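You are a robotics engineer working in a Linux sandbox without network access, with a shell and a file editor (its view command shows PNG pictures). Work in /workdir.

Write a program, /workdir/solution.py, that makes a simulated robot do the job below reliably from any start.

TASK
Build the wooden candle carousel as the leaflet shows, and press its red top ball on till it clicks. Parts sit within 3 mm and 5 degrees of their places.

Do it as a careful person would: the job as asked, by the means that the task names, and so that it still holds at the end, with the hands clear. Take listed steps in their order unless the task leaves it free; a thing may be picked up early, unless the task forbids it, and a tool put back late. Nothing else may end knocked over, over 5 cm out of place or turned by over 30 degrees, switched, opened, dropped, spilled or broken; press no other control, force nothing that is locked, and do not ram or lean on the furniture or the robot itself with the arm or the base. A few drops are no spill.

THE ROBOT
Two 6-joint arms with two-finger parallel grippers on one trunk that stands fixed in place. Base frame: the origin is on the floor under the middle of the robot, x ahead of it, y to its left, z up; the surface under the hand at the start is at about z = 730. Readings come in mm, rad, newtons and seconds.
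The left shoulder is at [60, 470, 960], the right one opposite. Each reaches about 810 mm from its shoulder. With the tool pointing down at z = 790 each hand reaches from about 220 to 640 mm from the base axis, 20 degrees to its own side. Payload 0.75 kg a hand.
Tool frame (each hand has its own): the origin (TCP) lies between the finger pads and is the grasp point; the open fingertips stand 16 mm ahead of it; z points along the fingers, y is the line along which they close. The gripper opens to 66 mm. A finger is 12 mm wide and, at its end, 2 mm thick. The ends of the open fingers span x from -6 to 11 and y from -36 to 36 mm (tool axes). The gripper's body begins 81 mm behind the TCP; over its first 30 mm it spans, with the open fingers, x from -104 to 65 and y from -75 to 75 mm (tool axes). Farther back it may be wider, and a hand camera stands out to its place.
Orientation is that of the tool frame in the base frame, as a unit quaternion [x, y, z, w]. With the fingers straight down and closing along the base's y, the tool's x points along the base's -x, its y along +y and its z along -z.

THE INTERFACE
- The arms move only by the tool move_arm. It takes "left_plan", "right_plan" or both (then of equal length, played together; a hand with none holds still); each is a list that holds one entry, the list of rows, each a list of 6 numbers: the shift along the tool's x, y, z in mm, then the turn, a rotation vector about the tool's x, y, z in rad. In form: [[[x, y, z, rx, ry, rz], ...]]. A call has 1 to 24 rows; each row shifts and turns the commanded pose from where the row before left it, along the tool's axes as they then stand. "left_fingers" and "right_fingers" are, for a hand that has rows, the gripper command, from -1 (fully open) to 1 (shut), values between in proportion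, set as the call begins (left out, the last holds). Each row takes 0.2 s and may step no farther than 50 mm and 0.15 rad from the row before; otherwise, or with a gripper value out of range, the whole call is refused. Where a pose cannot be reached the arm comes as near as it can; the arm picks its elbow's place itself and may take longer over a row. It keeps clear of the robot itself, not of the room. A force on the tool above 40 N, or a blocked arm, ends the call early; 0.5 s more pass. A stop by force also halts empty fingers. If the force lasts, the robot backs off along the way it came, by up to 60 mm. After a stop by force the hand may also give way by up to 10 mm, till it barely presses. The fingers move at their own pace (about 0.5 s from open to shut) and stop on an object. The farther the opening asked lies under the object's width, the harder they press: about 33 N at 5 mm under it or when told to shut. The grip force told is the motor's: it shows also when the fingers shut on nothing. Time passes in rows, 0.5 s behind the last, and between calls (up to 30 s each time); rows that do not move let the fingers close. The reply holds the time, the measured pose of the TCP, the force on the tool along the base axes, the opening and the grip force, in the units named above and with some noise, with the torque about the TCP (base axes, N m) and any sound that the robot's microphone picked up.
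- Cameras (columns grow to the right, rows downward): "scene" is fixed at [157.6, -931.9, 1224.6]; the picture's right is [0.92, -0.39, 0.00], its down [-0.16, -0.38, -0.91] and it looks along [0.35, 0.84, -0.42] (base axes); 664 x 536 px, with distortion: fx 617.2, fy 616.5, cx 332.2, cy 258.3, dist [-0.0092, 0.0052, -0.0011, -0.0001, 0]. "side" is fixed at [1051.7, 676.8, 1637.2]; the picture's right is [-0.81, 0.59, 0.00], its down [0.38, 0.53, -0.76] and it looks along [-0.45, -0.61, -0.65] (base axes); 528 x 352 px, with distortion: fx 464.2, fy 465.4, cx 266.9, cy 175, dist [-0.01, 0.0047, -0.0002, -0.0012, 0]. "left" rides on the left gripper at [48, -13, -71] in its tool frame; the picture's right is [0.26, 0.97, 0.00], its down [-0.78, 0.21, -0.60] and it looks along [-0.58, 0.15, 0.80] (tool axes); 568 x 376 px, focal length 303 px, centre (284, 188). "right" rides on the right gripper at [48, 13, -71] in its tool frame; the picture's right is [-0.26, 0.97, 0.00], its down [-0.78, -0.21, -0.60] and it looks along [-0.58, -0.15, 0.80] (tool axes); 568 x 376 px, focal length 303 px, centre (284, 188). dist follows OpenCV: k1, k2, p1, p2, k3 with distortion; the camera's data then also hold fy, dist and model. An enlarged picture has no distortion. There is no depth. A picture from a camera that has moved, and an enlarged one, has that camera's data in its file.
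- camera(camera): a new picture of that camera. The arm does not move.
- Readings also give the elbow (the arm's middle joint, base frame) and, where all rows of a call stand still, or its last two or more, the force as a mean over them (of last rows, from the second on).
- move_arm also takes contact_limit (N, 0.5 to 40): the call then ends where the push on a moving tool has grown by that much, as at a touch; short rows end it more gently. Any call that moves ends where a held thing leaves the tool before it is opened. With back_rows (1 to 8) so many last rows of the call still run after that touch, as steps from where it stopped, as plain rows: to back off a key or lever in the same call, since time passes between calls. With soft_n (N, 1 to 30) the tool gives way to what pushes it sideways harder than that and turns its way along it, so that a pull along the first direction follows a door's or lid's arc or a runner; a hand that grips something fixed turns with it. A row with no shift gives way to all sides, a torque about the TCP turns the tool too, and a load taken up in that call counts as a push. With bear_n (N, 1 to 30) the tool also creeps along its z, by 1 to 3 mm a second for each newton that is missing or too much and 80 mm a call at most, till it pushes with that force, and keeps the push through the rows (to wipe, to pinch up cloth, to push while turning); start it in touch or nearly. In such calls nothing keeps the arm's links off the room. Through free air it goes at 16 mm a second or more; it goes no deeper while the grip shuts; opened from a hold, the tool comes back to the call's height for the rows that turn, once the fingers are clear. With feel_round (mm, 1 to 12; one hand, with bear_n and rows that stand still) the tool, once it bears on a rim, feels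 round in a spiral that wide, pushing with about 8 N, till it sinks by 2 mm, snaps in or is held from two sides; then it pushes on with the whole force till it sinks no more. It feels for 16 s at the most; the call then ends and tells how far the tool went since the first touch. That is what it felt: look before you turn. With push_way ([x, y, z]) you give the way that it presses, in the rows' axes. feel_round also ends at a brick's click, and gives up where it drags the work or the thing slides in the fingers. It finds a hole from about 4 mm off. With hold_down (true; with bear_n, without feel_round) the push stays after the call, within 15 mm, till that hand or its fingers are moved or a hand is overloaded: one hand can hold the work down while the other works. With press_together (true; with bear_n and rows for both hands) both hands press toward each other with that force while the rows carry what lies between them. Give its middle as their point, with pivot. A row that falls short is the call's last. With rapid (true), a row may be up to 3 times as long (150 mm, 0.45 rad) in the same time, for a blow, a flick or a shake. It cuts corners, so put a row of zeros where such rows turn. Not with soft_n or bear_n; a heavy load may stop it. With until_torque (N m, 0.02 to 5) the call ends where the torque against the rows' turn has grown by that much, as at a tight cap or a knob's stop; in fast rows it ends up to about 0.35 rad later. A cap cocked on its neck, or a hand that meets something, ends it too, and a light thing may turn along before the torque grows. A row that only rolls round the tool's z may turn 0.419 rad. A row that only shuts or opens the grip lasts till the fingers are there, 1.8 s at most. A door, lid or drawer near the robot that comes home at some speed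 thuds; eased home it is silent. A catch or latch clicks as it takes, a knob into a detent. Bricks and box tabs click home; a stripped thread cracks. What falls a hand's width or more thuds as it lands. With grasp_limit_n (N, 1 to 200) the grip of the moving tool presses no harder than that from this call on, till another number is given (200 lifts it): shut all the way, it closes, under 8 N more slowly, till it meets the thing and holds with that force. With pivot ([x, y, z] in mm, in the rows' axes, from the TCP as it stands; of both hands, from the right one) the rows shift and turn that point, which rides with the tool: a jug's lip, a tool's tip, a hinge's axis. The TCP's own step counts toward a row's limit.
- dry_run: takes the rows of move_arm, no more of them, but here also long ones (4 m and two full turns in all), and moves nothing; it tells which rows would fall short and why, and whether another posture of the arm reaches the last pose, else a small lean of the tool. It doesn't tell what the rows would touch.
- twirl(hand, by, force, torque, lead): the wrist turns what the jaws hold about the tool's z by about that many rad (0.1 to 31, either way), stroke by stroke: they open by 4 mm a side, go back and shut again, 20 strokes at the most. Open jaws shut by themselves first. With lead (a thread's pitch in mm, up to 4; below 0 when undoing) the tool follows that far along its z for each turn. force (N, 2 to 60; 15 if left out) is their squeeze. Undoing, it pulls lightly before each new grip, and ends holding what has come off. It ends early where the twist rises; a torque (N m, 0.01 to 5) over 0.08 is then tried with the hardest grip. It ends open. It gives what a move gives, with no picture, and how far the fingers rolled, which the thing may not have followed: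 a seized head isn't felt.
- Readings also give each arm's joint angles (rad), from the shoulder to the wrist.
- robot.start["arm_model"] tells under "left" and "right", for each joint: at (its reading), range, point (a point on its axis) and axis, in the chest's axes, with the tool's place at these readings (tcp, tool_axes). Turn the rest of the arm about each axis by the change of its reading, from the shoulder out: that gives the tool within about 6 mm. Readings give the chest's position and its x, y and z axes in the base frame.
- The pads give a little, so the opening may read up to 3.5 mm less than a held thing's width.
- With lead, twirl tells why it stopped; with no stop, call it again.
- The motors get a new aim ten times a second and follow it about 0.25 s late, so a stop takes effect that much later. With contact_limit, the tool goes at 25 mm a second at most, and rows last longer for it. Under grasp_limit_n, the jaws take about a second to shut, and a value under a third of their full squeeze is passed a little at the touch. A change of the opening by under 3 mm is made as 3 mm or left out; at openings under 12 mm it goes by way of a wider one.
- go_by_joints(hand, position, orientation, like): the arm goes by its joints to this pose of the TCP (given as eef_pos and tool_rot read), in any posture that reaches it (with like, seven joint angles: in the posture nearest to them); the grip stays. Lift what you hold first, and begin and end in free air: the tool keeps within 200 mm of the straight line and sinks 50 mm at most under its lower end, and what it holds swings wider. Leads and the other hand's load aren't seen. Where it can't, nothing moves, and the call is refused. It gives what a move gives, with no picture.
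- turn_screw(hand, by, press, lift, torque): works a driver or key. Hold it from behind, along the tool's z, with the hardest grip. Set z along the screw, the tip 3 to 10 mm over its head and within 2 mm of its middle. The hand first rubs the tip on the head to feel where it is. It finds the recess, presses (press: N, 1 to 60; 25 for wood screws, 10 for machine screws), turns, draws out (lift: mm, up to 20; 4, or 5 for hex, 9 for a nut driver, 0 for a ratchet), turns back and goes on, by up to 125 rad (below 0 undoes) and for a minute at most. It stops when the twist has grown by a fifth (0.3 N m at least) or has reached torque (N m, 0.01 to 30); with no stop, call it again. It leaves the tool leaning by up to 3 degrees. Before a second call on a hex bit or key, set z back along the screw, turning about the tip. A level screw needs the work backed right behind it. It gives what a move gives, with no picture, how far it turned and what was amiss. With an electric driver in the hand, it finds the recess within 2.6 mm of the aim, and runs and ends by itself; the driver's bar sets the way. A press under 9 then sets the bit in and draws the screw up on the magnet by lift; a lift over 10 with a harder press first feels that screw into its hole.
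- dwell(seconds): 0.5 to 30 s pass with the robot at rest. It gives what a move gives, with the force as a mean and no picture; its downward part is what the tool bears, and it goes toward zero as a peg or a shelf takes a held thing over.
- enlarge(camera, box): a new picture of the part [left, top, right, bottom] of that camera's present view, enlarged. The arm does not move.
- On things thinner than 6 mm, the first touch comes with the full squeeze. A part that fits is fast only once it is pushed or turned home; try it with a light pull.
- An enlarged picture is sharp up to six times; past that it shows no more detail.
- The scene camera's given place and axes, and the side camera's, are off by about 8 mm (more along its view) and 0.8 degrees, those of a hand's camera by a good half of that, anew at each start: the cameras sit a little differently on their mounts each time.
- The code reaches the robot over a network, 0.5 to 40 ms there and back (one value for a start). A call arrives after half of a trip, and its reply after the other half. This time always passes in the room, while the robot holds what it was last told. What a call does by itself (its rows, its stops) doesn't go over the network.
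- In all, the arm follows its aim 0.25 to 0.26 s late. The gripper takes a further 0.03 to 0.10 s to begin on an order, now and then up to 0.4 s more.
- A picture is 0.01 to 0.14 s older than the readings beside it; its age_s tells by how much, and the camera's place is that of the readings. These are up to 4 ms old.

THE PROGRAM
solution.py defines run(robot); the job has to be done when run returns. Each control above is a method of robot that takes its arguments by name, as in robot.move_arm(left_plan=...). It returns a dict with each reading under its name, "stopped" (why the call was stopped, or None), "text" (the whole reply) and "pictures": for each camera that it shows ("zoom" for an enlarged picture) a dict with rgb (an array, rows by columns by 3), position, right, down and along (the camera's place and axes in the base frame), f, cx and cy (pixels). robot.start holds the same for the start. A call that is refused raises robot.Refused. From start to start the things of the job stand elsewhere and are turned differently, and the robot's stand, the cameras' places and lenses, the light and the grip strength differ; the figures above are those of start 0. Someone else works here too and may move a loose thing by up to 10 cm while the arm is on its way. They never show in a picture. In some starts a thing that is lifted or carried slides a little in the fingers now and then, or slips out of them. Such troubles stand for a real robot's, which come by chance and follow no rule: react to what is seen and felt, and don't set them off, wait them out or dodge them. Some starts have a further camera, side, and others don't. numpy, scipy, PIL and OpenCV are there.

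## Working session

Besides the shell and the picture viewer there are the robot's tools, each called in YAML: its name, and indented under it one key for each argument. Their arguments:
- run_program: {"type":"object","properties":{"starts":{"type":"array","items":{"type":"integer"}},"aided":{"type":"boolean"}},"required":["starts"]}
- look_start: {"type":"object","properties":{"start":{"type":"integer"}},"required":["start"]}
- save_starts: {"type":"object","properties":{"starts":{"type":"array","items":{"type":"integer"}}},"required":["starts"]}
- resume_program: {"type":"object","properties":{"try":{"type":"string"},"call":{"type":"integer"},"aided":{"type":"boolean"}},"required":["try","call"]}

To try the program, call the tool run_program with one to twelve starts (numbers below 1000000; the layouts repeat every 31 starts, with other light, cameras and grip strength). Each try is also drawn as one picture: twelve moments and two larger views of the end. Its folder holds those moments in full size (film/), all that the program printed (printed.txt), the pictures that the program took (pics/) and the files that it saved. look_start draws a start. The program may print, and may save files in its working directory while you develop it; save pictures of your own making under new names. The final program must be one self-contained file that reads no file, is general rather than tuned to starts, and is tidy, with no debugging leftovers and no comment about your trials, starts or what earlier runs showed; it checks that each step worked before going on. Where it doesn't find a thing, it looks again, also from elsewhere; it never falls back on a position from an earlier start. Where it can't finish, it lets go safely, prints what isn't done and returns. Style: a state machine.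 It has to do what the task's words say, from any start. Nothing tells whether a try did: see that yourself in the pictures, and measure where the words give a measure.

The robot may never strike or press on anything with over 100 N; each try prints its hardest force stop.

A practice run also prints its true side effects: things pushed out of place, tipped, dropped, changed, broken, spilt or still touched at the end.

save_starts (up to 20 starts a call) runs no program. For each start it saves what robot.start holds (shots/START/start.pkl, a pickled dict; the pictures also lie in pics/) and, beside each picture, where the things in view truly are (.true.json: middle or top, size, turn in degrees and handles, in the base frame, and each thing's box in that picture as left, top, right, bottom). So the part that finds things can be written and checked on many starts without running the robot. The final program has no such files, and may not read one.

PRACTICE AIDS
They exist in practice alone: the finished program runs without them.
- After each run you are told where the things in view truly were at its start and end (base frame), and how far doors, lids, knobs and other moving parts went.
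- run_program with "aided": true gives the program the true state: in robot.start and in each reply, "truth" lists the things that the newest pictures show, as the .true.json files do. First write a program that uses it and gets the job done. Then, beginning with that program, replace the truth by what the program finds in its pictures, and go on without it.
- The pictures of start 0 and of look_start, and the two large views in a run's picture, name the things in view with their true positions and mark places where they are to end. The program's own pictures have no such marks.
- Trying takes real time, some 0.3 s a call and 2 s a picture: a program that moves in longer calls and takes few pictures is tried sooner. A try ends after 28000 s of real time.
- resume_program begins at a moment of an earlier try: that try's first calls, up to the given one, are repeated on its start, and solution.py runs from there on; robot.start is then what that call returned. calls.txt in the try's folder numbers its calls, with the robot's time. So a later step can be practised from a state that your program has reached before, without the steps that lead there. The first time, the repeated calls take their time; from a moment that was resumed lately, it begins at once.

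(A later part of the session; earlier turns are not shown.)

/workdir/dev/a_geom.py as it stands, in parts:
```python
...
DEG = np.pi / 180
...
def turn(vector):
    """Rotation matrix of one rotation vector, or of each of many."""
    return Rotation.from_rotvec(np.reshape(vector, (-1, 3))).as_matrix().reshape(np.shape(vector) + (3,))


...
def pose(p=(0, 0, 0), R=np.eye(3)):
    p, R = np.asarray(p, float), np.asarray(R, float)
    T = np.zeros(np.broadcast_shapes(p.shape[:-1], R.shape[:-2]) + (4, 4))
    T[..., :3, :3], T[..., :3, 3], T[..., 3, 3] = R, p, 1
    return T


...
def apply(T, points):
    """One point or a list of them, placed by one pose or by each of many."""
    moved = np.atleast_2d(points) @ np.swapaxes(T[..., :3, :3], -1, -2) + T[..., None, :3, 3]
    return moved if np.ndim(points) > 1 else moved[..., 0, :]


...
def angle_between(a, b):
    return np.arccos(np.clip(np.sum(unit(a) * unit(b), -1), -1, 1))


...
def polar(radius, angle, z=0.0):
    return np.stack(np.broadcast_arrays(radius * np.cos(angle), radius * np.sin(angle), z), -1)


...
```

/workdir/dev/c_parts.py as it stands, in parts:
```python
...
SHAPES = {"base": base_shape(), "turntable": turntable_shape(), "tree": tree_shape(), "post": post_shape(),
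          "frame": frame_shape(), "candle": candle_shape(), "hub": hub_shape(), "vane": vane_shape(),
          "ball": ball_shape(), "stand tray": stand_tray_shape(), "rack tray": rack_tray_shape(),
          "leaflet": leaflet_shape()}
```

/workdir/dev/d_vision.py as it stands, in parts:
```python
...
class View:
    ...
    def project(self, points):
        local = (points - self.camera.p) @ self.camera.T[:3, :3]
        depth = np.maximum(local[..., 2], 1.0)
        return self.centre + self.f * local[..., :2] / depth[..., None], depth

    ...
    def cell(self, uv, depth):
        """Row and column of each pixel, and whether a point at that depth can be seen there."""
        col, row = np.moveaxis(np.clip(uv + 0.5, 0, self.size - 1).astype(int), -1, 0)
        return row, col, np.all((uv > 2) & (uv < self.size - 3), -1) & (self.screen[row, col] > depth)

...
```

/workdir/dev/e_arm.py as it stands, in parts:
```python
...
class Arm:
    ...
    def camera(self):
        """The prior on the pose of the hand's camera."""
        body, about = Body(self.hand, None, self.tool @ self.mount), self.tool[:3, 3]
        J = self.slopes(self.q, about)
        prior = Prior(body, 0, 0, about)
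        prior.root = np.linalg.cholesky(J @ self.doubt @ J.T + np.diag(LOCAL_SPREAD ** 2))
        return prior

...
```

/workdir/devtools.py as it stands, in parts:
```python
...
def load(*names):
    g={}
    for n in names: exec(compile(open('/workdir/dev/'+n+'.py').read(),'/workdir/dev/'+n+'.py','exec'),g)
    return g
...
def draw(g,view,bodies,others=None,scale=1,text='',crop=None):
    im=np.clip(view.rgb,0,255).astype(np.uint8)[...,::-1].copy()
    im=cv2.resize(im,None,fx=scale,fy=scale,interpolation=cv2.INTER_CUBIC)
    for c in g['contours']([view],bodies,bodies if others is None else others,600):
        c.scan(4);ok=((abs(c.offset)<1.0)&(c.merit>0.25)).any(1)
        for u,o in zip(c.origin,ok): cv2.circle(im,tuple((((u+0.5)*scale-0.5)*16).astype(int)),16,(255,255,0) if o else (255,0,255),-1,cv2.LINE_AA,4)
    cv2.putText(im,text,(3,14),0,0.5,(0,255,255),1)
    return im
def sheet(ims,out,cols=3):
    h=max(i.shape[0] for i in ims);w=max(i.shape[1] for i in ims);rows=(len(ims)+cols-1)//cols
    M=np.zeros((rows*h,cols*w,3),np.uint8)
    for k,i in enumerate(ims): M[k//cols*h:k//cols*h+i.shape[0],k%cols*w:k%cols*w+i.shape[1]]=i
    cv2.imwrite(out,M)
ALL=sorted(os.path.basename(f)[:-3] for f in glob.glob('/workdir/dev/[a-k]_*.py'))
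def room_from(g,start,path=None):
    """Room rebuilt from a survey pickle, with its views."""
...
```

View /workdir/tmp/m.png

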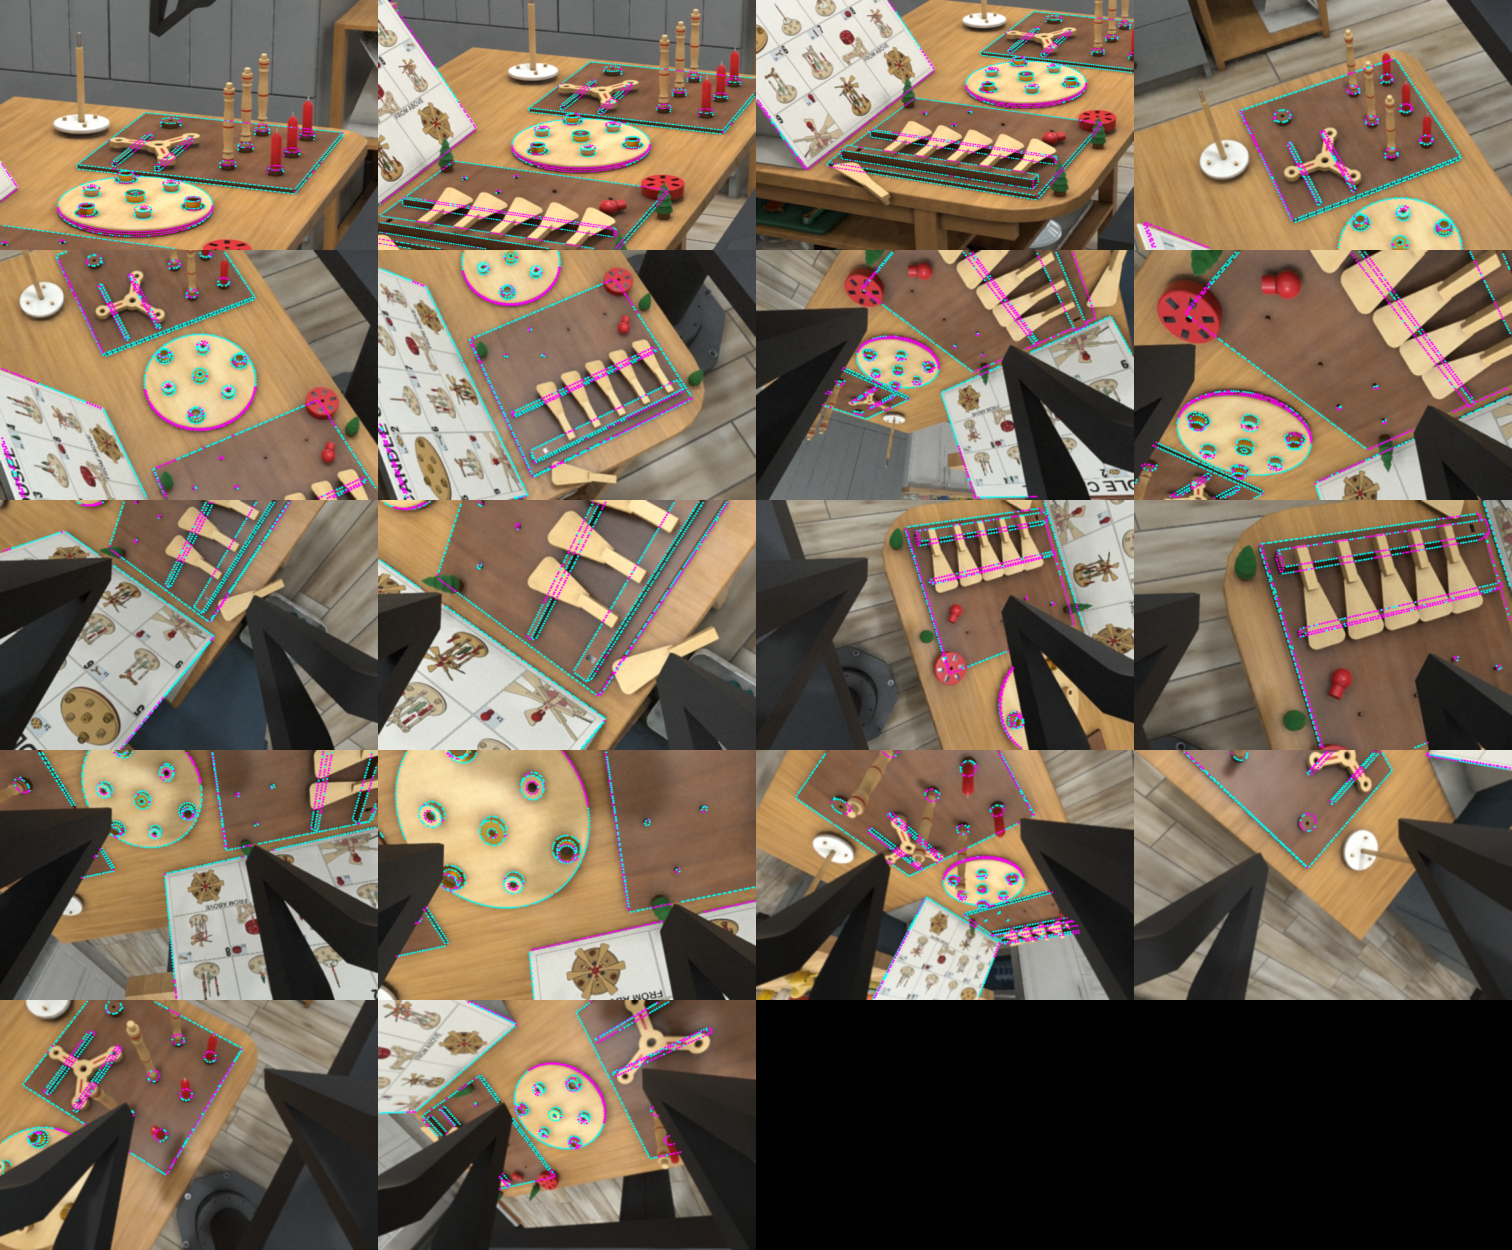

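run_program:
  starts: [0,2,5,7,8,9,12,14,15,17,18,19]

```text
start 0: the program ran to its end; ended at 61 s after 49 calls; force stops 0; side effects: none; picture: runs/013_start0/film.png
truly, at the start (base frame, mm): carousel base middle [535.0, -150.0, 744.0], turned -90.0 degrees; carousel turntable middle [607.0, -468.0, 829.0], turned -90.0 degrees; little fir tree middle [560.0, 57.0, 767.0], turned -90.0 degrees; turned post middle [471.0, -314.0, 811.0], turned -90.0 degrees; small red candle middle [406.0, -314.0, 773.0], turned -90.0 degrees; little fir tree middle [560.0, 2.0, 767.0], turned -90.0 degrees; turned post middle [471.0, -394.0, 811.0], turned -90.0 degrees; small red candle middle [406.0, -394.0, 773.0], turned -90.0 degrees; little fir tree middle [663.0, 241.0, 759.0], turned -114.0 degrees; turned post middle [472.0, -474.0, 811.0], turned -90.0 degrees; small red candle middle [407.0, -474.0, 773.0], turned -90.0 degrees; three-armed top frame middle [593.0, -341.0, 751.0], turned -90.0 degrees; vane hub middle [388.0, 18.0, 747.0], turned 85.0 degrees; wooden vane middle [354.0, 141.0, 738.0], turned -96.0 degrees; wooden vane middle [446.0, 160.0, 756.0], turned -90.0 degrees; wooden vane middle [492.0, 160.0, 756.0], turned -90.0 degrees
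truly, at the end (base frame, mm): carousel base middle [535.0, -150.0, 744.0], turned -90.0 degrees; carousel turntable middle [607.0, -468.0, 829.0], turned -90.0 degrees; little fir tree middle [560.0, 57.0, 767.0], turned -90.0 degrees; turned post middle [471.0, -314.0, 811.0], turned -90.0 degrees; small red candle middle [406.0, -314.0, 773.0], turned -90.0 degrees; little fir tree middle [560.0, 2.0, 767.0], turned -90.0 degrees; turned post middle [471.0, -394.0, 811.0], turned -90.0 degrees; small red candle middle [406.0, -394.0, 773.0], turned -90.0 degrees; little fir tree middle [663.0, 241.0, 759.0], turned -114.0 degrees; turned post middle [472.0, -474.0, 811.0], turned -90.0 degrees; small red candle middle [407.0, -474.0, 773.0], turned -90.0 degrees; three-armed top frame middle [593.0, -341.0, 751.0], turned -90.0 degrees; vane hub middle [388.0, 18.0, 747.0], turned 85.0 degrees; wooden vane middle [354.0, 141.0, 738.0], turned -96.0 degrees; wooden vane middle [446.0, 160.0, 756.0], turned -90.0 degrees; wooden vane middle [492.0, 160.0, 756.0], turned -90.0 degrees

start 2: the program ran to its end; ended at 58 s after 48 calls; force stops 0; side effects: none; picture: runs/013_start2/film.png
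truly, at the start (base frame, mm): carousel base middle [485.0, -150.0, 744.0], turned -90.0 degrees; carousel turntable middle [555.0, -477.0, 829.0], turned -90.0 degrees; little fir tree middle [343.0, 81.0, 767.0], turned 136.0 degrees; turned post middle [420.0, -322.0, 811.0], turned -90.0 degrees; small red candle middle [355.0, -322.0, 773.0], turned -90.0 degrees; little fir tree middle [510.0, 2.0, 767.0], turned -90.0 degrees; turned post middle [420.0, -402.0, 811.0], turned -90.0 degrees; small red candle middle [355.0, -402.0, 773.0], turned -90.0 degrees; little fir tree middle [570.0, 30.0, 767.0], turned -90.0 degrees; turned post middle [420.0, -482.0, 811.0], turned -90.0 degrees; small red candle middle [355.0, -482.0, 773.0], turned -90.0 degrees; three-armed top frame middle [542.0, -350.0, 751.0], turned -90.0 degrees; vane hub middle [326.0, 15.0, 747.0], turned -31.0 degrees; wooden vane middle [350.0, 161.0, 756.0], turned -90.0 degrees; wooden vane middle [396.0, 161.0, 756.0], turned -90.0 degrees; wooden vane middle [442.0, 161.0, 756.0], turned -90.0 degrees
truly, at the end (base frame, mm): carousel base middle [485.0, -150.0, 744.0], turned -90.0 degrees; carousel turntable middle [555.0, -477.0, 829.0], turned -90.0 degrees; little fir tree middle [343.0, 81.0, 767.0], turned 136.0 degrees; turned post middle [420.0, -322.0, 811.0], turned -90.0 degrees; small red candle middle [355.0, -322.0, 773.0], turned -90.0 degrees; little fir tree middle [510.0, 2.0, 767.0], turned -90.0 degrees; turned post middle [420.0, -402.0, 811.0], turned -90.0 degrees; small red candle middle [355.0, -402.0, 773.0], turned -90.0 degrees; little fir tree middle [570.0, 30.0, 767.0], turned -90.0 degrees; turned post middle [420.0, -482.0, 811.0], turned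 -90.0 degrees; small red candle middle [355.0, -482.0, 773.0], turned -90.0 degrees; three-armed top frame middle [542.0, -350.0, 751.0], turned -90.0 degrees; vane hub middle [326.0, 15.0, 747.0], turned -31.0 degrees; wooden vane middle [350.0, 161.0, 756.0], turned -90.0 degrees; wooden vane middle [396.0, 161.0, 756.0], turned -90.0 degrees; wooden vane middle [442.0, 161.0, 756.0], turned -90.0 degrees

start 5: the program ran to its end; ended at 60 s after 48 calls; force stops 0; side effects: none; picture: runs/013_start5/film.png
truly, at the start (base frame, mm): carousel base middle [485.0, 0.0, 744.0], turned -90.0 degrees; carousel turntable middle [670.0, -247.0, 820.0], turned -100.0 degrees; little fir tree middle [510.0, 207.0, 767.0], turned -90.0 degrees; turned post middle [420.0, -172.0, 811.0], turned -90.0 degrees; small red candle middle [355.0, -172.0, 773.0], turned -90.0 degrees; little fir tree middle [305.0, 175.0, 759.0], turned 85.0 degrees; turned post middle [420.0, -252.0, 811.0], turned -90.0 degrees; small red candle middle [355.0, -252.0, 773.0], turned -90.0 degrees; little fir tree middle [600.0, 164.0, 767.0], turned -106.0 degrees; turned post middle [420.0, -332.0, 811.0], turned -90.0 degrees; small red candle middle [355.0, -332.0, 773.0], turned -90.0 degrees; three-armed top frame middle [542.0, -200.0, 751.0], turned -90.0 degrees; vane hub middle [370.0, 180.0, 747.0], turned -90.0 degrees; wooden vane middle [350.0, 311.0, 756.0], turned -90.0 degrees; wooden vane middle [396.0, 311.0, 756.0], turned -90.0 degrees; wooden vane middle [442.0, 311.0, 756.0], turned -90.0 degrees
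truly, at the end (base frame, mm): carousel base middle [485.0, 0.0, 744.0], turned -90.0 degrees; carousel turntable middle [670.0, -247.0, 820.0], turned -100.0 degrees; little fir tree middle [510.0, 207.0, 767.0], turned -90.0 degrees; turned post middle [420.0, -172.0, 811.0], turned -90.0 degrees; small red candle middle [355.0, -172.0, 773.0], turned -90.0 degrees; little fir tree middle [305.0, 175.0, 759.0], turned 85.0 degrees; turned post middle [420.0, -252.0, 811.0], turned -90.0 degrees; small red candle middle [355.0, -252.0, 773.0], turned -90.0 degrees; little fir tree middle [600.0, 164.0, 767.0], turned -106.0 degrees; turned post middle [420.0, -332.0, 811.0], turned -90.0 degrees; small red candle middle [355.0, -332.0, 773.0], turned -90.0 degrees; three-armed top frame middle [542.0, -200.0, 751.0], turned -90.0 degrees; vane hub middle [370.0, 180.0, 747.0], turned -90.0 degrees; wooden vane middle [350.0, 311.0, 756.0], turned -90.0 degrees; wooden vane middle [396.0, 311.0, 756.0], turned -90.0 degrees; wooden vane middle [442.0, 311.0, 756.0], turned -90.0 degrees

start 7: the program ran to its end; ended at 61 s after 48 calls; force stops 0; side effects: none; picture: runs/013_start7/film.png
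truly, at the start (base frame, mm): carousel base middle [485.0, -100.0, 744.0], turned -90.0 degrees; carousel turntable middle [668.0, -402.0, 820.0], turned 106.0 degrees; little fir tree middle [305.0, 198.0, 759.0], turned 140.0 degrees; turned post middle [420.0, -272.0, 811.0], turned -90.0 degrees; small red candle middle [355.0, -272.0, 773.0], turned -90.0 degrees; little fir tree middle [304.0, 64.0, 759.0], turned 83.0 degrees; turned post middle [420.0, -352.0, 811.0], turned -90.0 degrees; small red candle middle [355.0, -352.0, 773.0], turned -90.0 degrees; little fir tree middle [570.0, 80.0, 767.0], turned -90.0 degrees; turned post middle [420.0, -432.0, 811.0], turned -90.0 degrees; small red candle middle [355.0, -432.0, 773.0], turned -90.0 degrees; three-armed top frame middle [542.0, -300.0, 751.0], turned -90.0 degrees; vane hub middle [370.0, 80.0, 747.0], turned -90.0 degrees; wooden vane middle [350.0, 211.0, 756.0], turned -90.0 degrees; wooden vane middle [396.0, 211.0, 756.0], turned -90.0 degrees; wooden vane middle [442.0, 211.0, 756.0], turned -90.0 degrees
truly, at the end (base frame, mm): carousel base middle [485.0, -100.0, 744.0], turned -90.0 degrees; carousel turntable middle [668.0, -402.0, 820.0], turned 106.0 degrees; little fir tree middle [305.0, 198.0, 759.0], turned 140.0 degrees; turned post middle [420.0, -272.0, 811.0], turned -90.0 degrees; small red candle middle [355.0, -272.0, 773.0], turned -90.0 degrees; little fir tree middle [304.0, 64.0, 759.0], turned 83.0 degrees; turned post middle [420.0, -352.0, 811.0], turned -90.0 degrees; small red candle middle [355.0, -352.0, 773.0], turned -90.0 degrees; little fir tree middle [570.0, 80.0, 767.0], turned -90.0 degrees; turned post middle [420.0, -432.0, 811.0], turned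 -90.0 degrees; small red candle middle [355.0, -432.0, 773.0], turned -90.0 degrees; three-armed top frame middle [542.0, -300.0, 751.0], turned -90.0 degrees; vane hub middle [370.0, 80.0, 747.0], turned -90.0 degrees; wooden vane middle [350.0, 211.0, 756.0], turned -90.0 degrees; wooden vane middle [396.0, 211.0, 756.0], turned -90.0 degrees; wooden vane middle [442.0, 211.0, 756.0], turned -90.0 degrees

start 8: the program ran to its end; ended at 58 s after 47 calls; force stops 0; side effects: none; picture: runs/013_start8/film.png
truly, at the start (base frame, mm): carousel base middle [485.0, 0.0, 744.0], turned -90.0 degrees; carousel turntable middle [555.0, -327.0, 829.0], turned -90.0 degrees; little fir tree middle [510.0, 207.0, 767.0], turned -90.0 degrees; turned post middle [420.0, -172.0, 811.0], turned -90.0 degrees; small red candle middle [355.0, -172.0, 773.0], turned -90.0 degrees; little fir tree middle [510.0, 152.0, 767.0], turned -90.0 degrees; turned post middle [420.0, -252.0, 811.0], turned -90.0 degrees; small red candle middle [355.0, -252.0, 773.0], turned -90.0 degrees; little fir tree middle [611.0, 142.0, 767.0], turned 170.0 degrees; turned post middle [420.0, -332.0, 811.0], turned -90.0 degrees; small red candle middle [355.0, -332.0, 773.0], turned -90.0 degrees; three-armed top frame middle [542.0, -200.0, 751.0], turned -90.0 degrees; vane hub middle [309.0, 198.0, 746.0], turned 60.0 degrees; wooden vane middle [350.0, 310.0, 756.0], turned -90.0 degrees; wooden vane middle [396.0, 310.0, 756.0], turned -90.0 degrees; wooden vane middle [442.0, 310.0, 756.0], turned -90.0 degrees
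truly, at the end (base frame, mm): carousel base middle [485.0, 0.0, 744.0], turned -90.0 degrees; carousel turntable middle [555.0, -327.0, 829.0], turned -90.0 degrees; little fir tree middle [510.0, 207.0, 767.0], turned -90.0 degrees; turned post middle [420.0, -172.0, 811.0], turned -90.0 degrees; small red candle middle [355.0, -172.0, 773.0], turned -90.0 degrees; little fir tree middle [510.0, 152.0, 767.0], turned -90.0 degrees; turned post middle [420.0, -252.0, 811.0], turned -90.0 degrees; small red candle middle [355.0, -252.0, 773.0], turned -90.0 degrees; little fir tree middle [611.0, 142.0, 767.0], turned 170.0 degrees; turned post middle [420.0, -332.0, 811.0], turned -90.0 degrees; small red candle middle [355.0, -332.0, 773.0], turned -90.0 degrees; three-armed top frame middle [542.0, -200.0, 751.0], turned -90.0 degrees; vane hub middle [309.0, 198.0, 746.0], turned 60.0 degrees; wooden vane middle [350.0, 310.0, 756.0], turned -90.0 degrees; wooden vane middle [396.0, 310.0, 756.0], turned -90.0 degrees; wooden vane middle [442.0, 310.0, 756.0], turned -90.0 degrees

start 9: the program ran to its end; ended at 67 s after 50 calls; force stops 0; side effects: none; picture: runs/013_start9/film.png
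truly, at the start (base frame, mm): carousel base middle [485.0, -100.0, 744.0], turned -90.0 degrees; carousel turntable middle [637.0, -430.0, 819.0], turned 165.0 degrees; little fir tree middle [348.0, 10.0, 759.0], turned -156.0 degrees; turned post middle [420.0, -272.0, 811.0], turned -90.0 degrees; small red candle middle [355.0, -272.0, 773.0], turned -90.0 degrees; little fir tree middle [510.0, 52.0, 767.0], turned -90.0 degrees; turned post middle [420.0, -352.0, 811.0], turned -90.0 degrees; small red candle middle [355.0, -352.0, 773.0], turned -90.0 degrees; little fir tree middle [570.0, 80.0, 767.0], turned -90.0 degrees; turned post middle [420.0, -432.0, 811.0], turned -90.0 degrees; small red candle middle [355.0, -432.0, 773.0], turned -90.0 degrees; three-armed top frame middle [542.0, -300.0, 751.0], turned -90.0 degrees; vane hub middle [370.0, 80.0, 747.0], turned -90.0 degrees; wooden vane middle [350.0, 210.0, 756.0], turned -90.0 degrees; wooden vane middle [396.0, 210.0, 756.0], turned -90.0 degrees; wooden vane middle [442.0, 210.0, 756.0], turned -90.0 degrees
truly, at the end (base frame, mm): carousel base middle [485.0, -100.0, 744.0], turned -90.0 degrees; carousel turntable middle [637.0, -430.0, 819.0], turned 165.0 degrees; little fir tree middle [348.0, 10.0, 759.0], turned -156.0 degrees; turned post middle [420.0, -272.0, 811.0], turned -90.0 degrees; small red candle middle [355.0, -272.0, 773.0], turned -90.0 degrees; little fir tree middle [510.0, 52.0, 767.0], turned -90.0 degrees; turned post middle [420.0, -352.0, 811.0], turned -90.0 degrees; small red candle middle [355.0, -352.0, 773.0], turned -90.0 degrees; little fir tree middle [570.0, 80.0, 767.0], turned -90.0 degrees; turned post middle [420.0, -432.0, 811.0], turned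 -90.0 degrees; small red candle middle [355.0, -432.0, 773.0], turned -90.0 degrees; three-armed top frame middle [542.0, -300.0, 751.0], turned -90.0 degrees; vane hub middle [370.0, 80.0, 747.0], turned -90.0 degrees; wooden vane middle [350.0, 210.0, 756.0], turned -90.0 degrees; wooden vane middle [396.0, 210.0, 756.0], turned -90.0 degrees; wooden vane middle [442.0, 210.0, 756.0], turned -90.0 degrees

start 12: the program ran to its end; ended at 65 s after 49 calls; force stops 0; side effects: none; picture: runs/013_start12/film.png
truly, at the start (base frame, mm): carousel base middle [435.0, -50.0, 744.0], turned -90.0 degrees; carousel turntable middle [505.0, -377.0, 829.0], turned -90.0 degrees; little fir tree middle [389.0, 340.0, 759.0], turned 76.0 degrees; turned post middle [370.0, -222.0, 811.0], turned -90.0 degrees; small red candle middle [305.0, -222.0, 773.0], turned -90.0 degrees; little fir tree middle [460.0, 102.0, 767.0], turned -90.0 degrees; turned post middle [370.0, -302.0, 811.0], turned -90.0 degrees; small red candle middle [305.0, -302.0, 773.0], turned -90.0 degrees; little fir tree middle [557.0, 87.0, 767.0], turned 58.0 degrees; turned post middle [370.0, -382.0, 811.0], turned -90.0 degrees; small red candle middle [305.0, -382.0, 773.0], turned -90.0 degrees; three-armed top frame middle [492.0, -250.0, 751.0], turned -90.0 degrees; vane hub middle [288.0, 75.0, 747.0], turned 95.0 degrees; wooden vane middle [300.0, 260.0, 756.0], turned -90.0 degrees; wooden vane middle [346.0, 260.0, 756.0], turned -90.0 degrees; wooden vane middle [392.0, 260.0, 756.0], turned -90.0 degrees
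truly, at the end (base frame, mm): carousel base middle [435.0, -50.0, 744.0], turned -90.0 degrees; carousel turntable middle [505.0, -377.0, 829.0], turned -90.0 degrees; little fir tree middle [389.0, 340.0, 759.0], turned 76.0 degrees; turned post middle [370.0, -222.0, 811.0], turned -90.0 degrees; small red candle middle [305.0, -222.0, 773.0], turned -90.0 degrees; little fir tree middle [460.0, 102.0, 767.0], turned -90.0 degrees; turned post middle [370.0, -302.0, 811.0], turned -90.0 degrees; small red candle middle [305.0, -302.0, 773.0], turned -90.0 degrees; little fir tree middle [557.0, 87.0, 767.0], turned 58.0 degrees; turned post middle [370.0, -382.0, 811.0], turned -90.0 degrees; small red candle middle [305.0, -382.0, 773.0], turned -90.0 degrees; three-armed top frame middle [492.0, -250.0, 751.0], turned -90.0 degrees; vane hub middle [288.0, 75.0, 747.0], turned 95.0 degrees; wooden vane middle [300.0, 260.0, 756.0], turned -90.0 degrees; wooden vane middle [346.0, 260.0, 756.0], turned -90.0 degrees; wooden vane middle [392.0, 260.0, 756.0], turned -90.0 degrees

start 14: the program ran to its end; ended at 61 s after 49 calls; force stops 0; side effects: none; picture: runs/013_start14/film.png
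truly, at the start (base frame, mm): carousel base middle [485.0, 0.0, 744.0], turned -90.0 degrees; carousel turntable middle [667.0, -257.0, 820.0], turned -174.0 degrees; little fir tree middle [424.0, 393.0, 759.0], turned 158.0 degrees; turned post middle [420.0, -172.0, 811.0], turned -90.0 degrees; small red candle middle [355.0, -172.0, 773.0], turned -90.0 degrees; little fir tree middle [471.0, 393.0, 759.0], turned -82.0 degrees; turned post middle [420.0, -252.0, 811.0], turned -90.0 degrees; small red candle middle [355.0, -252.0, 773.0], turned -90.0 degrees; little fir tree middle [615.0, 111.0, 759.0], turned 88.0 degrees; turned post middle [420.0, -332.0, 811.0], turned -90.0 degrees; small red candle middle [355.0, -332.0, 773.0], turned -90.0 degrees; three-armed top frame middle [542.0, -200.0, 751.0], turned -90.0 degrees; vane hub middle [370.0, 180.0, 747.0], turned -90.0 degrees; wooden vane middle [350.0, 310.0, 756.0], turned -90.0 degrees; wooden vane middle [396.0, 310.0, 756.0], turned -90.0 degrees; wooden vane middle [300.0, 138.0, 737.0], turned -88.0 degrees
truly, at the end (base frame, mm): carousel base middle [485.0, 0.0, 744.0], turned -90.0 degrees; carousel turntable middle [667.0, -257.0, 820.0], turned -174.0 degrees; little fir tree middle [424.0, 393.0, 759.0], turned 158.0 degrees; turned post middle [420.0, -172.0, 811.0], turned -90.0 degrees; small red candle middle [355.0, -172.0, 773.0], turned -90.0 degrees; little fir tree middle [471.0, 393.0, 759.0], turned -82.0 degrees; turned post middle [420.0, -252.0, 811.0], turned -90.0 degrees; small red candle middle [355.0, -252.0, 773.0], turned -90.0 degrees; little fir tree middle [615.0, 111.0, 759.0], turned 88.0 degrees; turned post middle [420.0, -332.0, 811.0], turned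 -90.0 degrees; small red candle middle [355.0, -332.0, 773.0], turned -90.0 degrees; three-armed top frame middle [542.0, -200.0, 751.0], turned -90.0 degrees; vane hub middle [370.0, 180.0, 747.0], turned -90.0 degrees; wooden vane middle [350.0, 310.0, 756.0], turned -90.0 degrees; wooden vane middle [396.0, 310.0, 756.0], turned -90.0 degrees; wooden vane middle [300.0, 138.0, 737.0], turned -88.0 degrees

start 15: the program ran to its end; ended at 57 s after 47 calls; force stops 0; side effects: none; picture: runs/013_start15/film.png
truly, at the start (base frame, mm): carousel base middle [485.0, -100.0, 744.0], turned -90.0 degrees; carousel turntable middle [613.0, -422.0, 828.0], turned -168.0 degrees; little fir tree middle [523.0, 104.0, 767.0], turned -90.0 degrees; turned post middle [420.0, -272.0, 811.0], turned -90.0 degrees; small red candle middle [355.0, -272.0, 773.0], turned -90.0 degrees; little fir tree middle [523.0, 49.0, 767.0], turned -90.0 degrees; turned post middle [420.0, -352.0, 811.0], turned -90.0 degrees; small red candle middle [355.0, -352.0, 773.0], turned -90.0 degrees; little fir tree middle [583.0, 78.0, 767.0], turned -90.0 degrees; turned post middle [420.0, -432.0, 811.0], turned -90.0 degrees; small red candle middle [355.0, -432.0, 773.0], turned -90.0 degrees; three-armed top frame middle [542.0, -300.0, 751.0], turned -90.0 degrees; vane hub middle [318.0, 48.0, 745.0], turned 34.0 degrees; wooden vane middle [319.0, 176.0, 740.0], turned 109.0 degrees; wooden vane middle [408.0, 207.0, 756.0], turned -90.0 degrees; wooden vane middle [454.0, 207.0, 756.0], turned -90.0 degrees
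truly, at the end (base frame, mm): carousel base middle [485.0, -100.0, 744.0], turned -90.0 degrees; carousel turntable middle [613.0, -422.0, 828.0], turned -168.0 degrees; little fir tree middle [523.0, 104.0, 767.0], turned -90.0 degrees; turned post middle [420.0, -272.0, 811.0], turned -90.0 degrees; small red candle middle [355.0, -272.0, 773.0], turned -90.0 degrees; little fir tree middle [523.0, 49.0, 767.0], turned -90.0 degrees; turned post middle [420.0, -352.0, 811.0], turned -90.0 degrees; small red candle middle [355.0, -352.0, 773.0], turned -90.0 degrees; little fir tree middle [583.0, 78.0, 767.0], turned -90.0 degrees; turned post middle [420.0, -432.0, 811.0], turned -90.0 degrees; small red candle middle [355.0, -432.0, 773.0], turned -90.0 degrees; three-armed top frame middle [542.0, -300.0, 751.0], turned -90.0 degrees; vane hub middle [318.0, 48.0, 745.0], turned 34.0 degrees; wooden vane middle [319.0, 176.0, 740.0], turned 109.0 degrees; wooden vane middle [408.0, 207.0, 756.0], turned -90.0 degrees; wooden vane middle [454.0, 207.0, 756.0], turned -90.0 degrees

start 17: the program ran to its end; ended at 58 s after 48 calls; force stops 0; side effects: none; picture: runs/013_start17/film.png
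truly, at the start (base frame, mm): carousel base middle [535.0, 0.0, 744.0], turned -90.0 degrees; carousel turntable middle [605.0, -327.0, 829.0], turned -90.0 degrees; little fir tree middle [560.0, 207.0, 767.0], turned -90.0 degrees; turned post middle [470.0, -172.0, 811.0], turned -90.0 degrees; small red candle middle [405.0, -172.0, 773.0], turned -90.0 degrees; little fir tree middle [560.0, 152.0, 767.0], turned -90.0 degrees; turned post middle [470.0, -252.0, 811.0], turned -90.0 degrees; small red candle middle [405.0, -252.0, 773.0], turned -90.0 degrees; little fir tree middle [620.0, 180.0, 767.0], turned -90.0 degrees; turned post middle [470.0, -332.0, 811.0], turned -90.0 degrees; small red candle middle [405.0, -332.0, 773.0], turned -90.0 degrees; three-armed top frame middle [592.0, -200.0, 751.0], turned -90.0 degrees; vane hub middle [364.0, 121.0, 746.0], turned 121.0 degrees; wooden vane middle [400.0, 310.0, 756.0], turned -90.0 degrees; wooden vane middle [446.0, 310.0, 756.0], turned -90.0 degrees; wooden vane middle [492.0, 310.0, 756.0], turned -90.0 degrees
truly, at the end (base frame, mm): carousel base middle [535.0, 0.0, 744.0], turned -90.0 degrees; carousel turntable middle [605.0, -327.0, 829.0], turned -90.0 degrees; little fir tree middle [560.0, 207.0, 767.0], turned -90.0 degrees; turned post middle [470.0, -172.0, 811.0], turned -90.0 degrees; small red candle middle [405.0, -172.0, 773.0], turned -90.0 degrees; little fir tree middle [560.0, 152.0, 767.0], turned -90.0 degrees; turned post middle [470.0, -252.0, 811.0], turned -90.0 degrees; small red candle middle [405.0, -252.0, 773.0], turned -90.0 degrees; little fir tree middle [620.0, 180.0, 767.0], turned -90.0 degrees; turned post middle [470.0, -332.0, 811.0], turned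 -90.0 degrees; small red candle middle [405.0, -332.0, 773.0], turned -90.0 degrees; three-armed top frame middle [592.0, -200.0, 751.0], turned -90.0 degrees; vane hub middle [364.0, 121.0, 746.0], turned 121.0 degrees; wooden vane middle [400.0, 310.0, 756.0], turned -90.0 degrees; wooden vane middle [446.0, 310.0, 756.0], turned -90.0 degrees; wooden vane middle [492.0, 310.0, 756.0], turned -90.0 degrees

start 18: the program ran to its end; ended at 61 s after 50 calls; force stops 0; side effects: none; picture: runs/013_start18/film.png
truly, at the start (base frame, mm): carousel base middle [485.0, 0.0, 744.0], turned -90.0 degrees; carousel turntable middle [618.0, -334.0, 820.0], turned 169.0 degrees; little fir tree middle [510.0, 207.0, 767.0], turned -90.0 degrees; turned post middle [420.0, -172.0, 811.0], turned -90.0 degrees; small red candle middle [355.0, -172.0, 773.0], turned -90.0 degrees; little fir tree middle [307.0, 116.0, 759.0], turned 162.0 degrees; turned post middle [420.0, -252.0, 811.0], turned -90.0 degrees; small red candle middle [355.0, -252.0, 773.0], turned -90.0 degrees; little fir tree middle [570.0, 180.0, 767.0], turned -90.0 degrees; turned post middle [420.0, -332.0, 811.0], turned -90.0 degrees; small red candle middle [355.0, -332.0, 773.0], turned -90.0 degrees; three-armed top frame middle [542.0, -200.0, 751.0], turned -90.0 degrees; vane hub middle [303.0, 180.0, 745.0], turned 5.0 degrees; wooden vane middle [350.0, 310.0, 756.0], turned -90.0 degrees; wooden vane middle [396.0, 310.0, 756.0], turned -90.0 degrees; wooden vane middle [442.0, 310.0, 756.0], turned -90.0 degrees
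truly, at the end (base frame, mm): carousel base middle [485.0, 0.0, 744.0], turned -90.0 degrees; carousel turntable middle [618.0, -334.0, 820.0], turned 169.0 degrees; little fir tree middle [510.0, 207.0, 767.0], turned -90.0 degrees; turned post middle [420.0, -172.0, 811.0], turned -90.0 degrees; small red candle middle [355.0, -172.0, 773.0], turned -90.0 degrees; little fir tree middle [307.0, 116.0, 759.0], turned 162.0 degrees; turned post middle [420.0, -252.0, 811.0], turned -90.0 degrees; small red candle middle [355.0, -252.0, 773.0], turned -90.0 degrees; little fir tree middle [570.0, 180.0, 767.0], turned -90.0 degrees; turned post middle [420.0, -332.0, 811.0], turned -90.0 degrees; small red candle middle [355.0, -332.0, 773.0], turned -90.0 degrees; three-armed top frame middle [542.0, -200.0, 751.0], turned -90.0 degrees; vane hub middle [303.0, 180.0, 745.0], turned 5.0 degrees; wooden vane middle [350.0, 310.0, 756.0], turned -90.0 degrees; wooden vane middle [396.0, 310.0, 756.0], turned -90.0 degrees; wooden vane middle [442.0, 310.0, 756.0], turned -90.0 degrees

start 19: the program ran to its end; ended at 58 s after 47 calls; force stops 0; side effects: none; picture: runs/013_start19/film.png
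truly, at the start (base frame, mm): carousel base middle [535.0, -100.0, 744.0], turned -90.0 degrees; carousel turntable middle [605.0, -427.0, 829.0], turned -90.0 degrees; little fir tree middle [379.0, 210.0, 767.0], turned -72.0 degrees; turned post middle [470.0, -272.0, 811.0], turned -90.0 degrees; small red candle middle [405.0, -272.0, 773.0], turned -90.0 degrees; little fir tree middle [560.0, 52.0, 767.0], turned -90.0 degrees; turned post middle [470.0, -352.0, 811.0], turned -90.0 degrees; small red candle middle [405.0, -352.0, 773.0], turned -90.0 degrees; little fir tree middle [620.0, 80.0, 767.0], turned -90.0 degrees; turned post middle [470.0, -432.0, 811.0], turned -90.0 degrees; small red candle middle [405.0, -432.0, 773.0], turned -90.0 degrees; three-armed top frame middle [592.0, -300.0, 751.0], turned -90.0 degrees; vane hub middle [385.0, 71.0, 747.0], turned -155.0 degrees; wooden vane middle [385.0, 305.0, 738.0], turned -169.0 degrees; wooden vane middle [541.0, 306.0, 738.0], turned -14.0 degrees; wooden vane middle [492.0, 210.0, 756.0], turned -90.0 degrees
truly, at the end (base frame, mm): carousel base middle [535.0, -100.0, 744.0], turned -90.0 degrees; carousel turntable middle [605.0, -427.0, 829.0], turned -90.0 degrees; little fir tree middle [379.0, 210.0, 767.0], turned -72.0 degrees; turned post middle [470.0, -272.0, 811.0], turned -90.0 degrees; small red candle middle [405.0, -272.0, 773.0], turned -90.0 degrees; little fir tree middle [560.0, 52.0, 767.0], turned -90.0 degrees; turned post middle [470.0, -352.0, 811.0], turned -90.0 degrees; small red candle middle [405.0, -352.0, 773.0], turned -90.0 degrees; little fir tree middle [620.0, 80.0, 767.0], turned -90.0 degrees; turned post middle [470.0, -432.0, 811.0],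 turned -90.0 degrees; small red candle middle [405.0, -432.0, 773.0], turned -90.0 degrees; three-armed top frame middle [592.0, -300.0, 751.0], turned -90.0 degrees; vane hub middle [385.0, 71.0, 747.0], turned -155.0 degrees; wooden vane middle [385.0, 305.0, 738.0], turned -169.0 degrees; wooden vane middle [541.0, 306.0, 738.0], turned -14.0 degrees; wooden vane middle [492.0, 210.0, 756.0], turned -90.0 degrees
```

```bash
cd /workdir && for s in 0 2 5 7 8 9 12 14 15 17 18 19; do echo $s $(grep -E '^(base|side)' runs/013_start$s/log.txt | cut -c1-42) $(grep -o 'fit [0-9.]*' runs/013_start$s/log.txt | cut -c6-) $(tail -1 runs/013_start$s/log.txt | grep -o "leaflet.*"); done
cat > tmp/l1.py <<'E'
from devtools import *
g=load(*ALL);globals().update(g)
ims=[]
for s in (14,8):
    room,views=room_from(g,s)
    L=room.furniture['leaflet']
    for v in views:
        # rectify onto the leaflet plane
        T=L.T@pose(2*Z,turn(-61.5*DEG*Y))
        if v.camera.name in('scene',) and len(ims)<4 or (v.camera.name=='left' and v.f<400 and len(ims)<4):
            a,b=np.meshgrid(np.arange(330,-30,-1.),np.arange(240,-240,-1.),indexing='ij')
            uv=v.project(apply(T,np.c_[a.ravel(),b.ravel(),0*a.ravel()]))[0].reshape(a.shape+(2,)).astype(np.float32)
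            im=cv2.remap(v.rgb,uv,None,cv2.INTER_LINEAR).astype(np.uint8)[...,::-1].copy()
            if (im.sum(2)>0).mean()>0.5:
                cv2.rectangle(im,(30,33),(450,330),(255,0,255),1);ims.append(im)
room,views=room_from(g,14)
for v in (views[1],views[7]):
    uv=v.project(room.base.p)[0].astype(int);im=draw(g,v,[room.base],scale=3)
    ims.append(im[max(uv[1]*3-180,0):uv[1]*3+180,max(uv[0]*3-100,0):uv[0]*3+380])
sheet(ims,'tmp/m.png',3)
E
./py tmp/l1.py
```

```text
0 base 0.56 [ 534.61 -139.23 730. ] 0.21 [ side 0.61 .56 .70 .52 .64 .50 .72 .65 .65 leaflet', [171.2, 189.6, -0.0], -0.5)]
2 base 0.65 [ 486.88 -167.58 730. ] -0.38 side 0.63 .52 .57 .55 .59 .60 .70 .74 .83 leaflet', [155.7, 179.1, 0.0], -0.2)]
5 base 0.64 [481.65 -9.57 730. ] -0.55 ['s side 0.60 .60 .73 .56 .80 .56 .69 .60 .77 leaflet', [171.5, 187.2, 0.0], -0.1)]
7 base 0.63 [ 486.6 -101.98 730. ] 0.19 [ side 0.78 .55 .62 .52 .67 .62 .80 .67 .57 leaflet', [165.9, 180.0, 0.0], 0.1)]
8 base 0.65 [491.81 -3.86 730. ] 0.08 ['sc side 0.65 .53 .75 .54 .66 .62 .68 .63 .65 leaflet', [169.2, 162.0, -0.0], 0.6)]
9 base 0.65 [ 474.59 -123.18 730. ] -0.19 side 0.60 .56 .60 .68 .63 .69 .65 .62 .62 leaflet', [161.7, 190.5, -0.0], -0.3)]
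12 base 0.61 [439.33 -62.06 730. ] -0.33 ['s side 0.61 .53 .74 .56 .70 .63 .64 .62 .70 leaflet', [161.7, 189.9, 0.0], 0.0)]
14 base 0.66 [478.31 -5.93 730. ] -0.27 ['s side 0.57 .65 .68 .69 .71 .57 .72 .64 .78 leaflet', [174.5, 188.3, 0.0], -0.1)]
15 base 0.59 [481.18 -81.53 730. ] 0.07 ['sc side 0.64 .59 .49 .55 .63 .53 .73 .78 .75 leaflet', [163.3, 192.1, 0.0], 0.1)]
17 base 0.64 [529.42 -2.06 730. ] -0.57 ['s side 0.60 .54 .75 .51 .63 .58 .63 .73 .78 leaflet', [170.0, 189.6, 0.0], 0.0)]
18 base 0.65 [495.76 1.17 730. ] 0.51 ['sc side 0.61 .58 .78 .51 .63 .61 .74 .58 .74 leaflet', [162.4, 174.3, 0.0], 0.8)]
19 base 0.64 [558.1 -94.05 730. ] 1.2 ['sce side 0.57 .50 .69 .64 .64 .60 .72 .71 .76 leaflet', [166.1, 184.6, 0.0], 0.1)]
```

View /workdir/tmp/m.png

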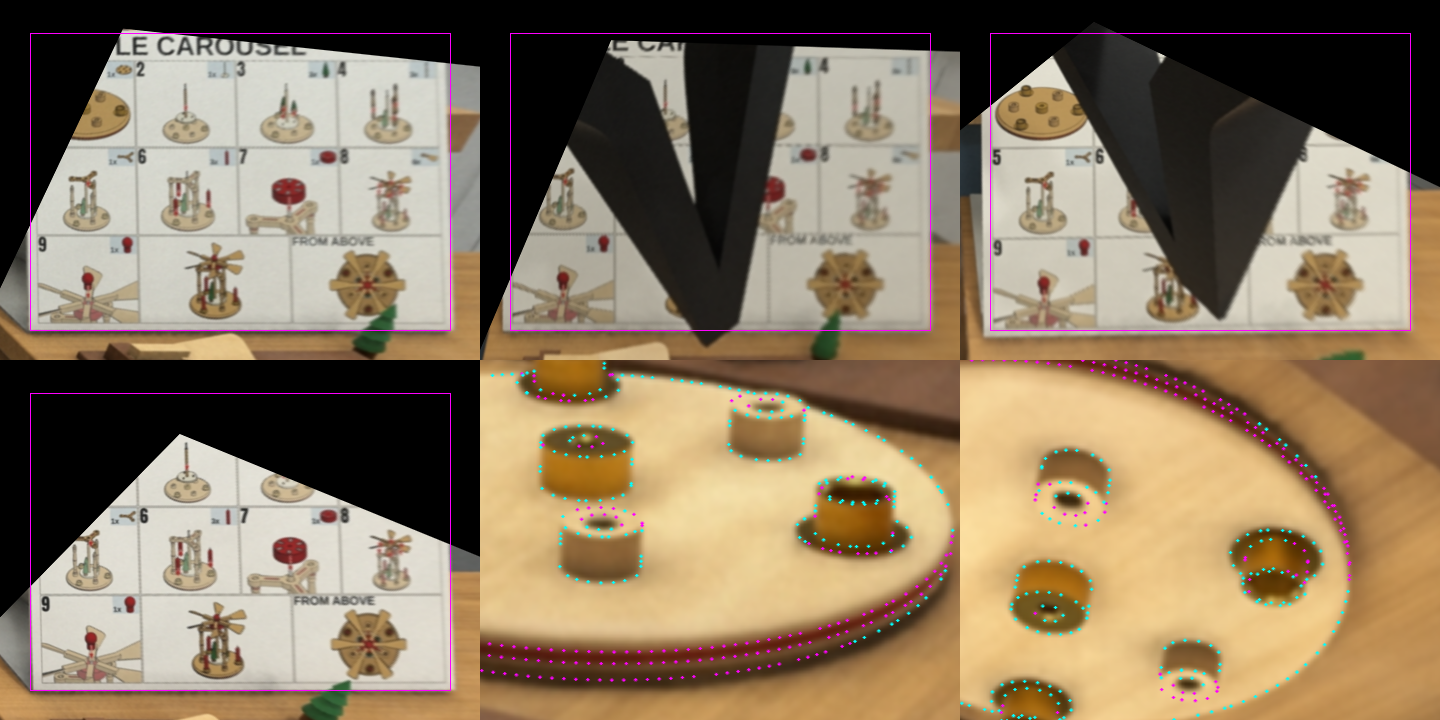

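```bash
cd /workdir && cat > tmp/r1.py <<'E'
from devtools import *
g=load(*ALL);globals().update(g)
for k,com in (('vane',(35,0,4)),('tree',(0,0,22)),('ball',(0,0,17)),('turntable',(0,0,33))):
    P=np.vstack([SHAPES[k].skin,SHAPES[k].edges[::5,:3]])-com;h=ConvexHull(P);eq=h.equations;feet=-eq[:,3:]*eq[:,:3]
    ok=np.array([(f@eq[:,:3].T+eq[:,3]).max()<0.02 for f in feet]);out=[]
    for e in eq[ok][np.argsort(-eq[ok][:,3])]:
        n=e[:3] if k=='vane' else np.array([np.hypot(*e[:2]),0,e[2]])
        if all(angle_between(n,o)>0.15 for o in out): out.append(n);print(k,n.round(2),round(-e[3],1))
# colours
for s in (0,2,5,7,8,9,12,14,15,17,18,19):
    room,views=room_from(g,s);row=[]
    for name in ('scene','side','left','right'):
        c={}
        for lab,pts in (('base',apply(room.base.T,polar(36,np.arange(20)*.314,16))),('table',apply(room.base.T,polar(115,np.r_[np.arange(10)*.08-.4,np.arange(10)*.08+2.7],0))),
                        ('vane',apply(room.furniture['rack tray'].T,[(-115+46*k,y,29) for k in range(6) for y in (40,50,60)]))):
            v=np.vstack([w.rgb[r[ok],cc[ok]] for w in views if w.camera.name==name for r,cc,ok in [w.cell(*w.project(pts))]]+[np.zeros((0,3))])
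            c[lab]=np.median(v,0) if len(v) else np.ones(3)
        f=lambda l:'%.2f/%.2f/%.2f'%(c[l][0]/c['base'][0],c[l][1]/c[l][0]/(c['base'][1]/c['base'][0]),c[l][2]/c[l][0]/(c['base'][2]/c['base'][0]))
        row.append('%s t%s v%s'%(c['base'].astype(int),f('table'),f('vane')))
    print(s,' | '.join(row[::2]))
E
./py tmp/r1.py
```

```text
vane [ 0.   -0.21  0.98] 6.5
vane [ 0.15  0.44 -0.88] 9.6
vane [-0.08  0.96 -0.28] 10.1
vane [-0.    0.84 -0.54] 10.3
vane [-1.  0.  0.] 41.2
vane [1. 0. 0.] 61.6
tree [1.   0.   0.09] 9.8
tree [ 0.  0. -1.] 22.0
ball [ 0.98  0.   -0.19] 9.9
ball [0.08 0.   1.  ] 15.2
ball [ 0.  0. -1.] 17.0
turntable [ 0.27  0.   -0.96] 32.2
turntable [ 0.  0. -1.] 33.0
turntable [0.98 0.   0.22] 34.9
turntable [0. 0. 1.] 147.5
0 [254 219 150] t0.83/0.86/0.75 v1.00/0.98/0.98 | [234 204 146] t0.80/0.88/0.77 v1.00/1.01/1.02
2 [255 254 184] t0.98/0.74/0.63 v1.00/0.99/0.95 | [253 219 154] t0.82/0.84/0.72 v1.00/1.01/1.02
5 [235 203 145] t0.81/0.88/0.75 v1.02/1.00/1.01 | [254 213 153] t0.83/0.87/0.75 v1.00/1.00/1.00
7 [252 218 155] t0.82/0.88/0.76 v0.99/0.99/0.99 | [248 217 158] t0.80/0.88/0.76 v0.96/1.00/1.03
8 [242 210 152] t0.81/0.87/0.73 v1.01/1.00/1.00 | [230 200 142] t0.81/0.89/0.78 v0.99/1.00/1.01
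9 [238 201 146] t0.79/0.89/0.75 v0.99/1.00/1.01 | [219 187 136] t0.79/0.89/0.78 v0.98/0.99/0.98
12 [223 192 132] t0.81/0.87/0.76 v0.97/0.99/0.99 | [231 199 137] t0.79/0.88/0.75 v0.96/1.00/1.02
14 [232 203 147] t0.80/0.87/0.73 v1.00/0.99/0.98 | [231 195 136] t0.81/0.88/0.76 v0.99/0.99/1.00
15 [248 214 149] t0.83/0.86/0.74 v0.98/0.98/0.97 | [247 223 162] t0.81/0.85/0.73 v0.97/0.98/0.98
17 [230 205 143] t0.82/0.85/0.71 v1.01/1.00/1.01 | [236 206 152] t0.82/0.86/0.73 v1.00/1.00/0.98
18 [224 189 131] t0.79/0.88/0.73 v1.01/1.00/1.00 | [254 204 137] t0.86/0.84/0.73 v0.98/0.94/0.93
19 [230 195 133] t0.80/0.87/0.73 v0.97/0.99/0.99 | [243 208 147] t0.82/0.86/0.74 v0.98/0.98/0.96
```

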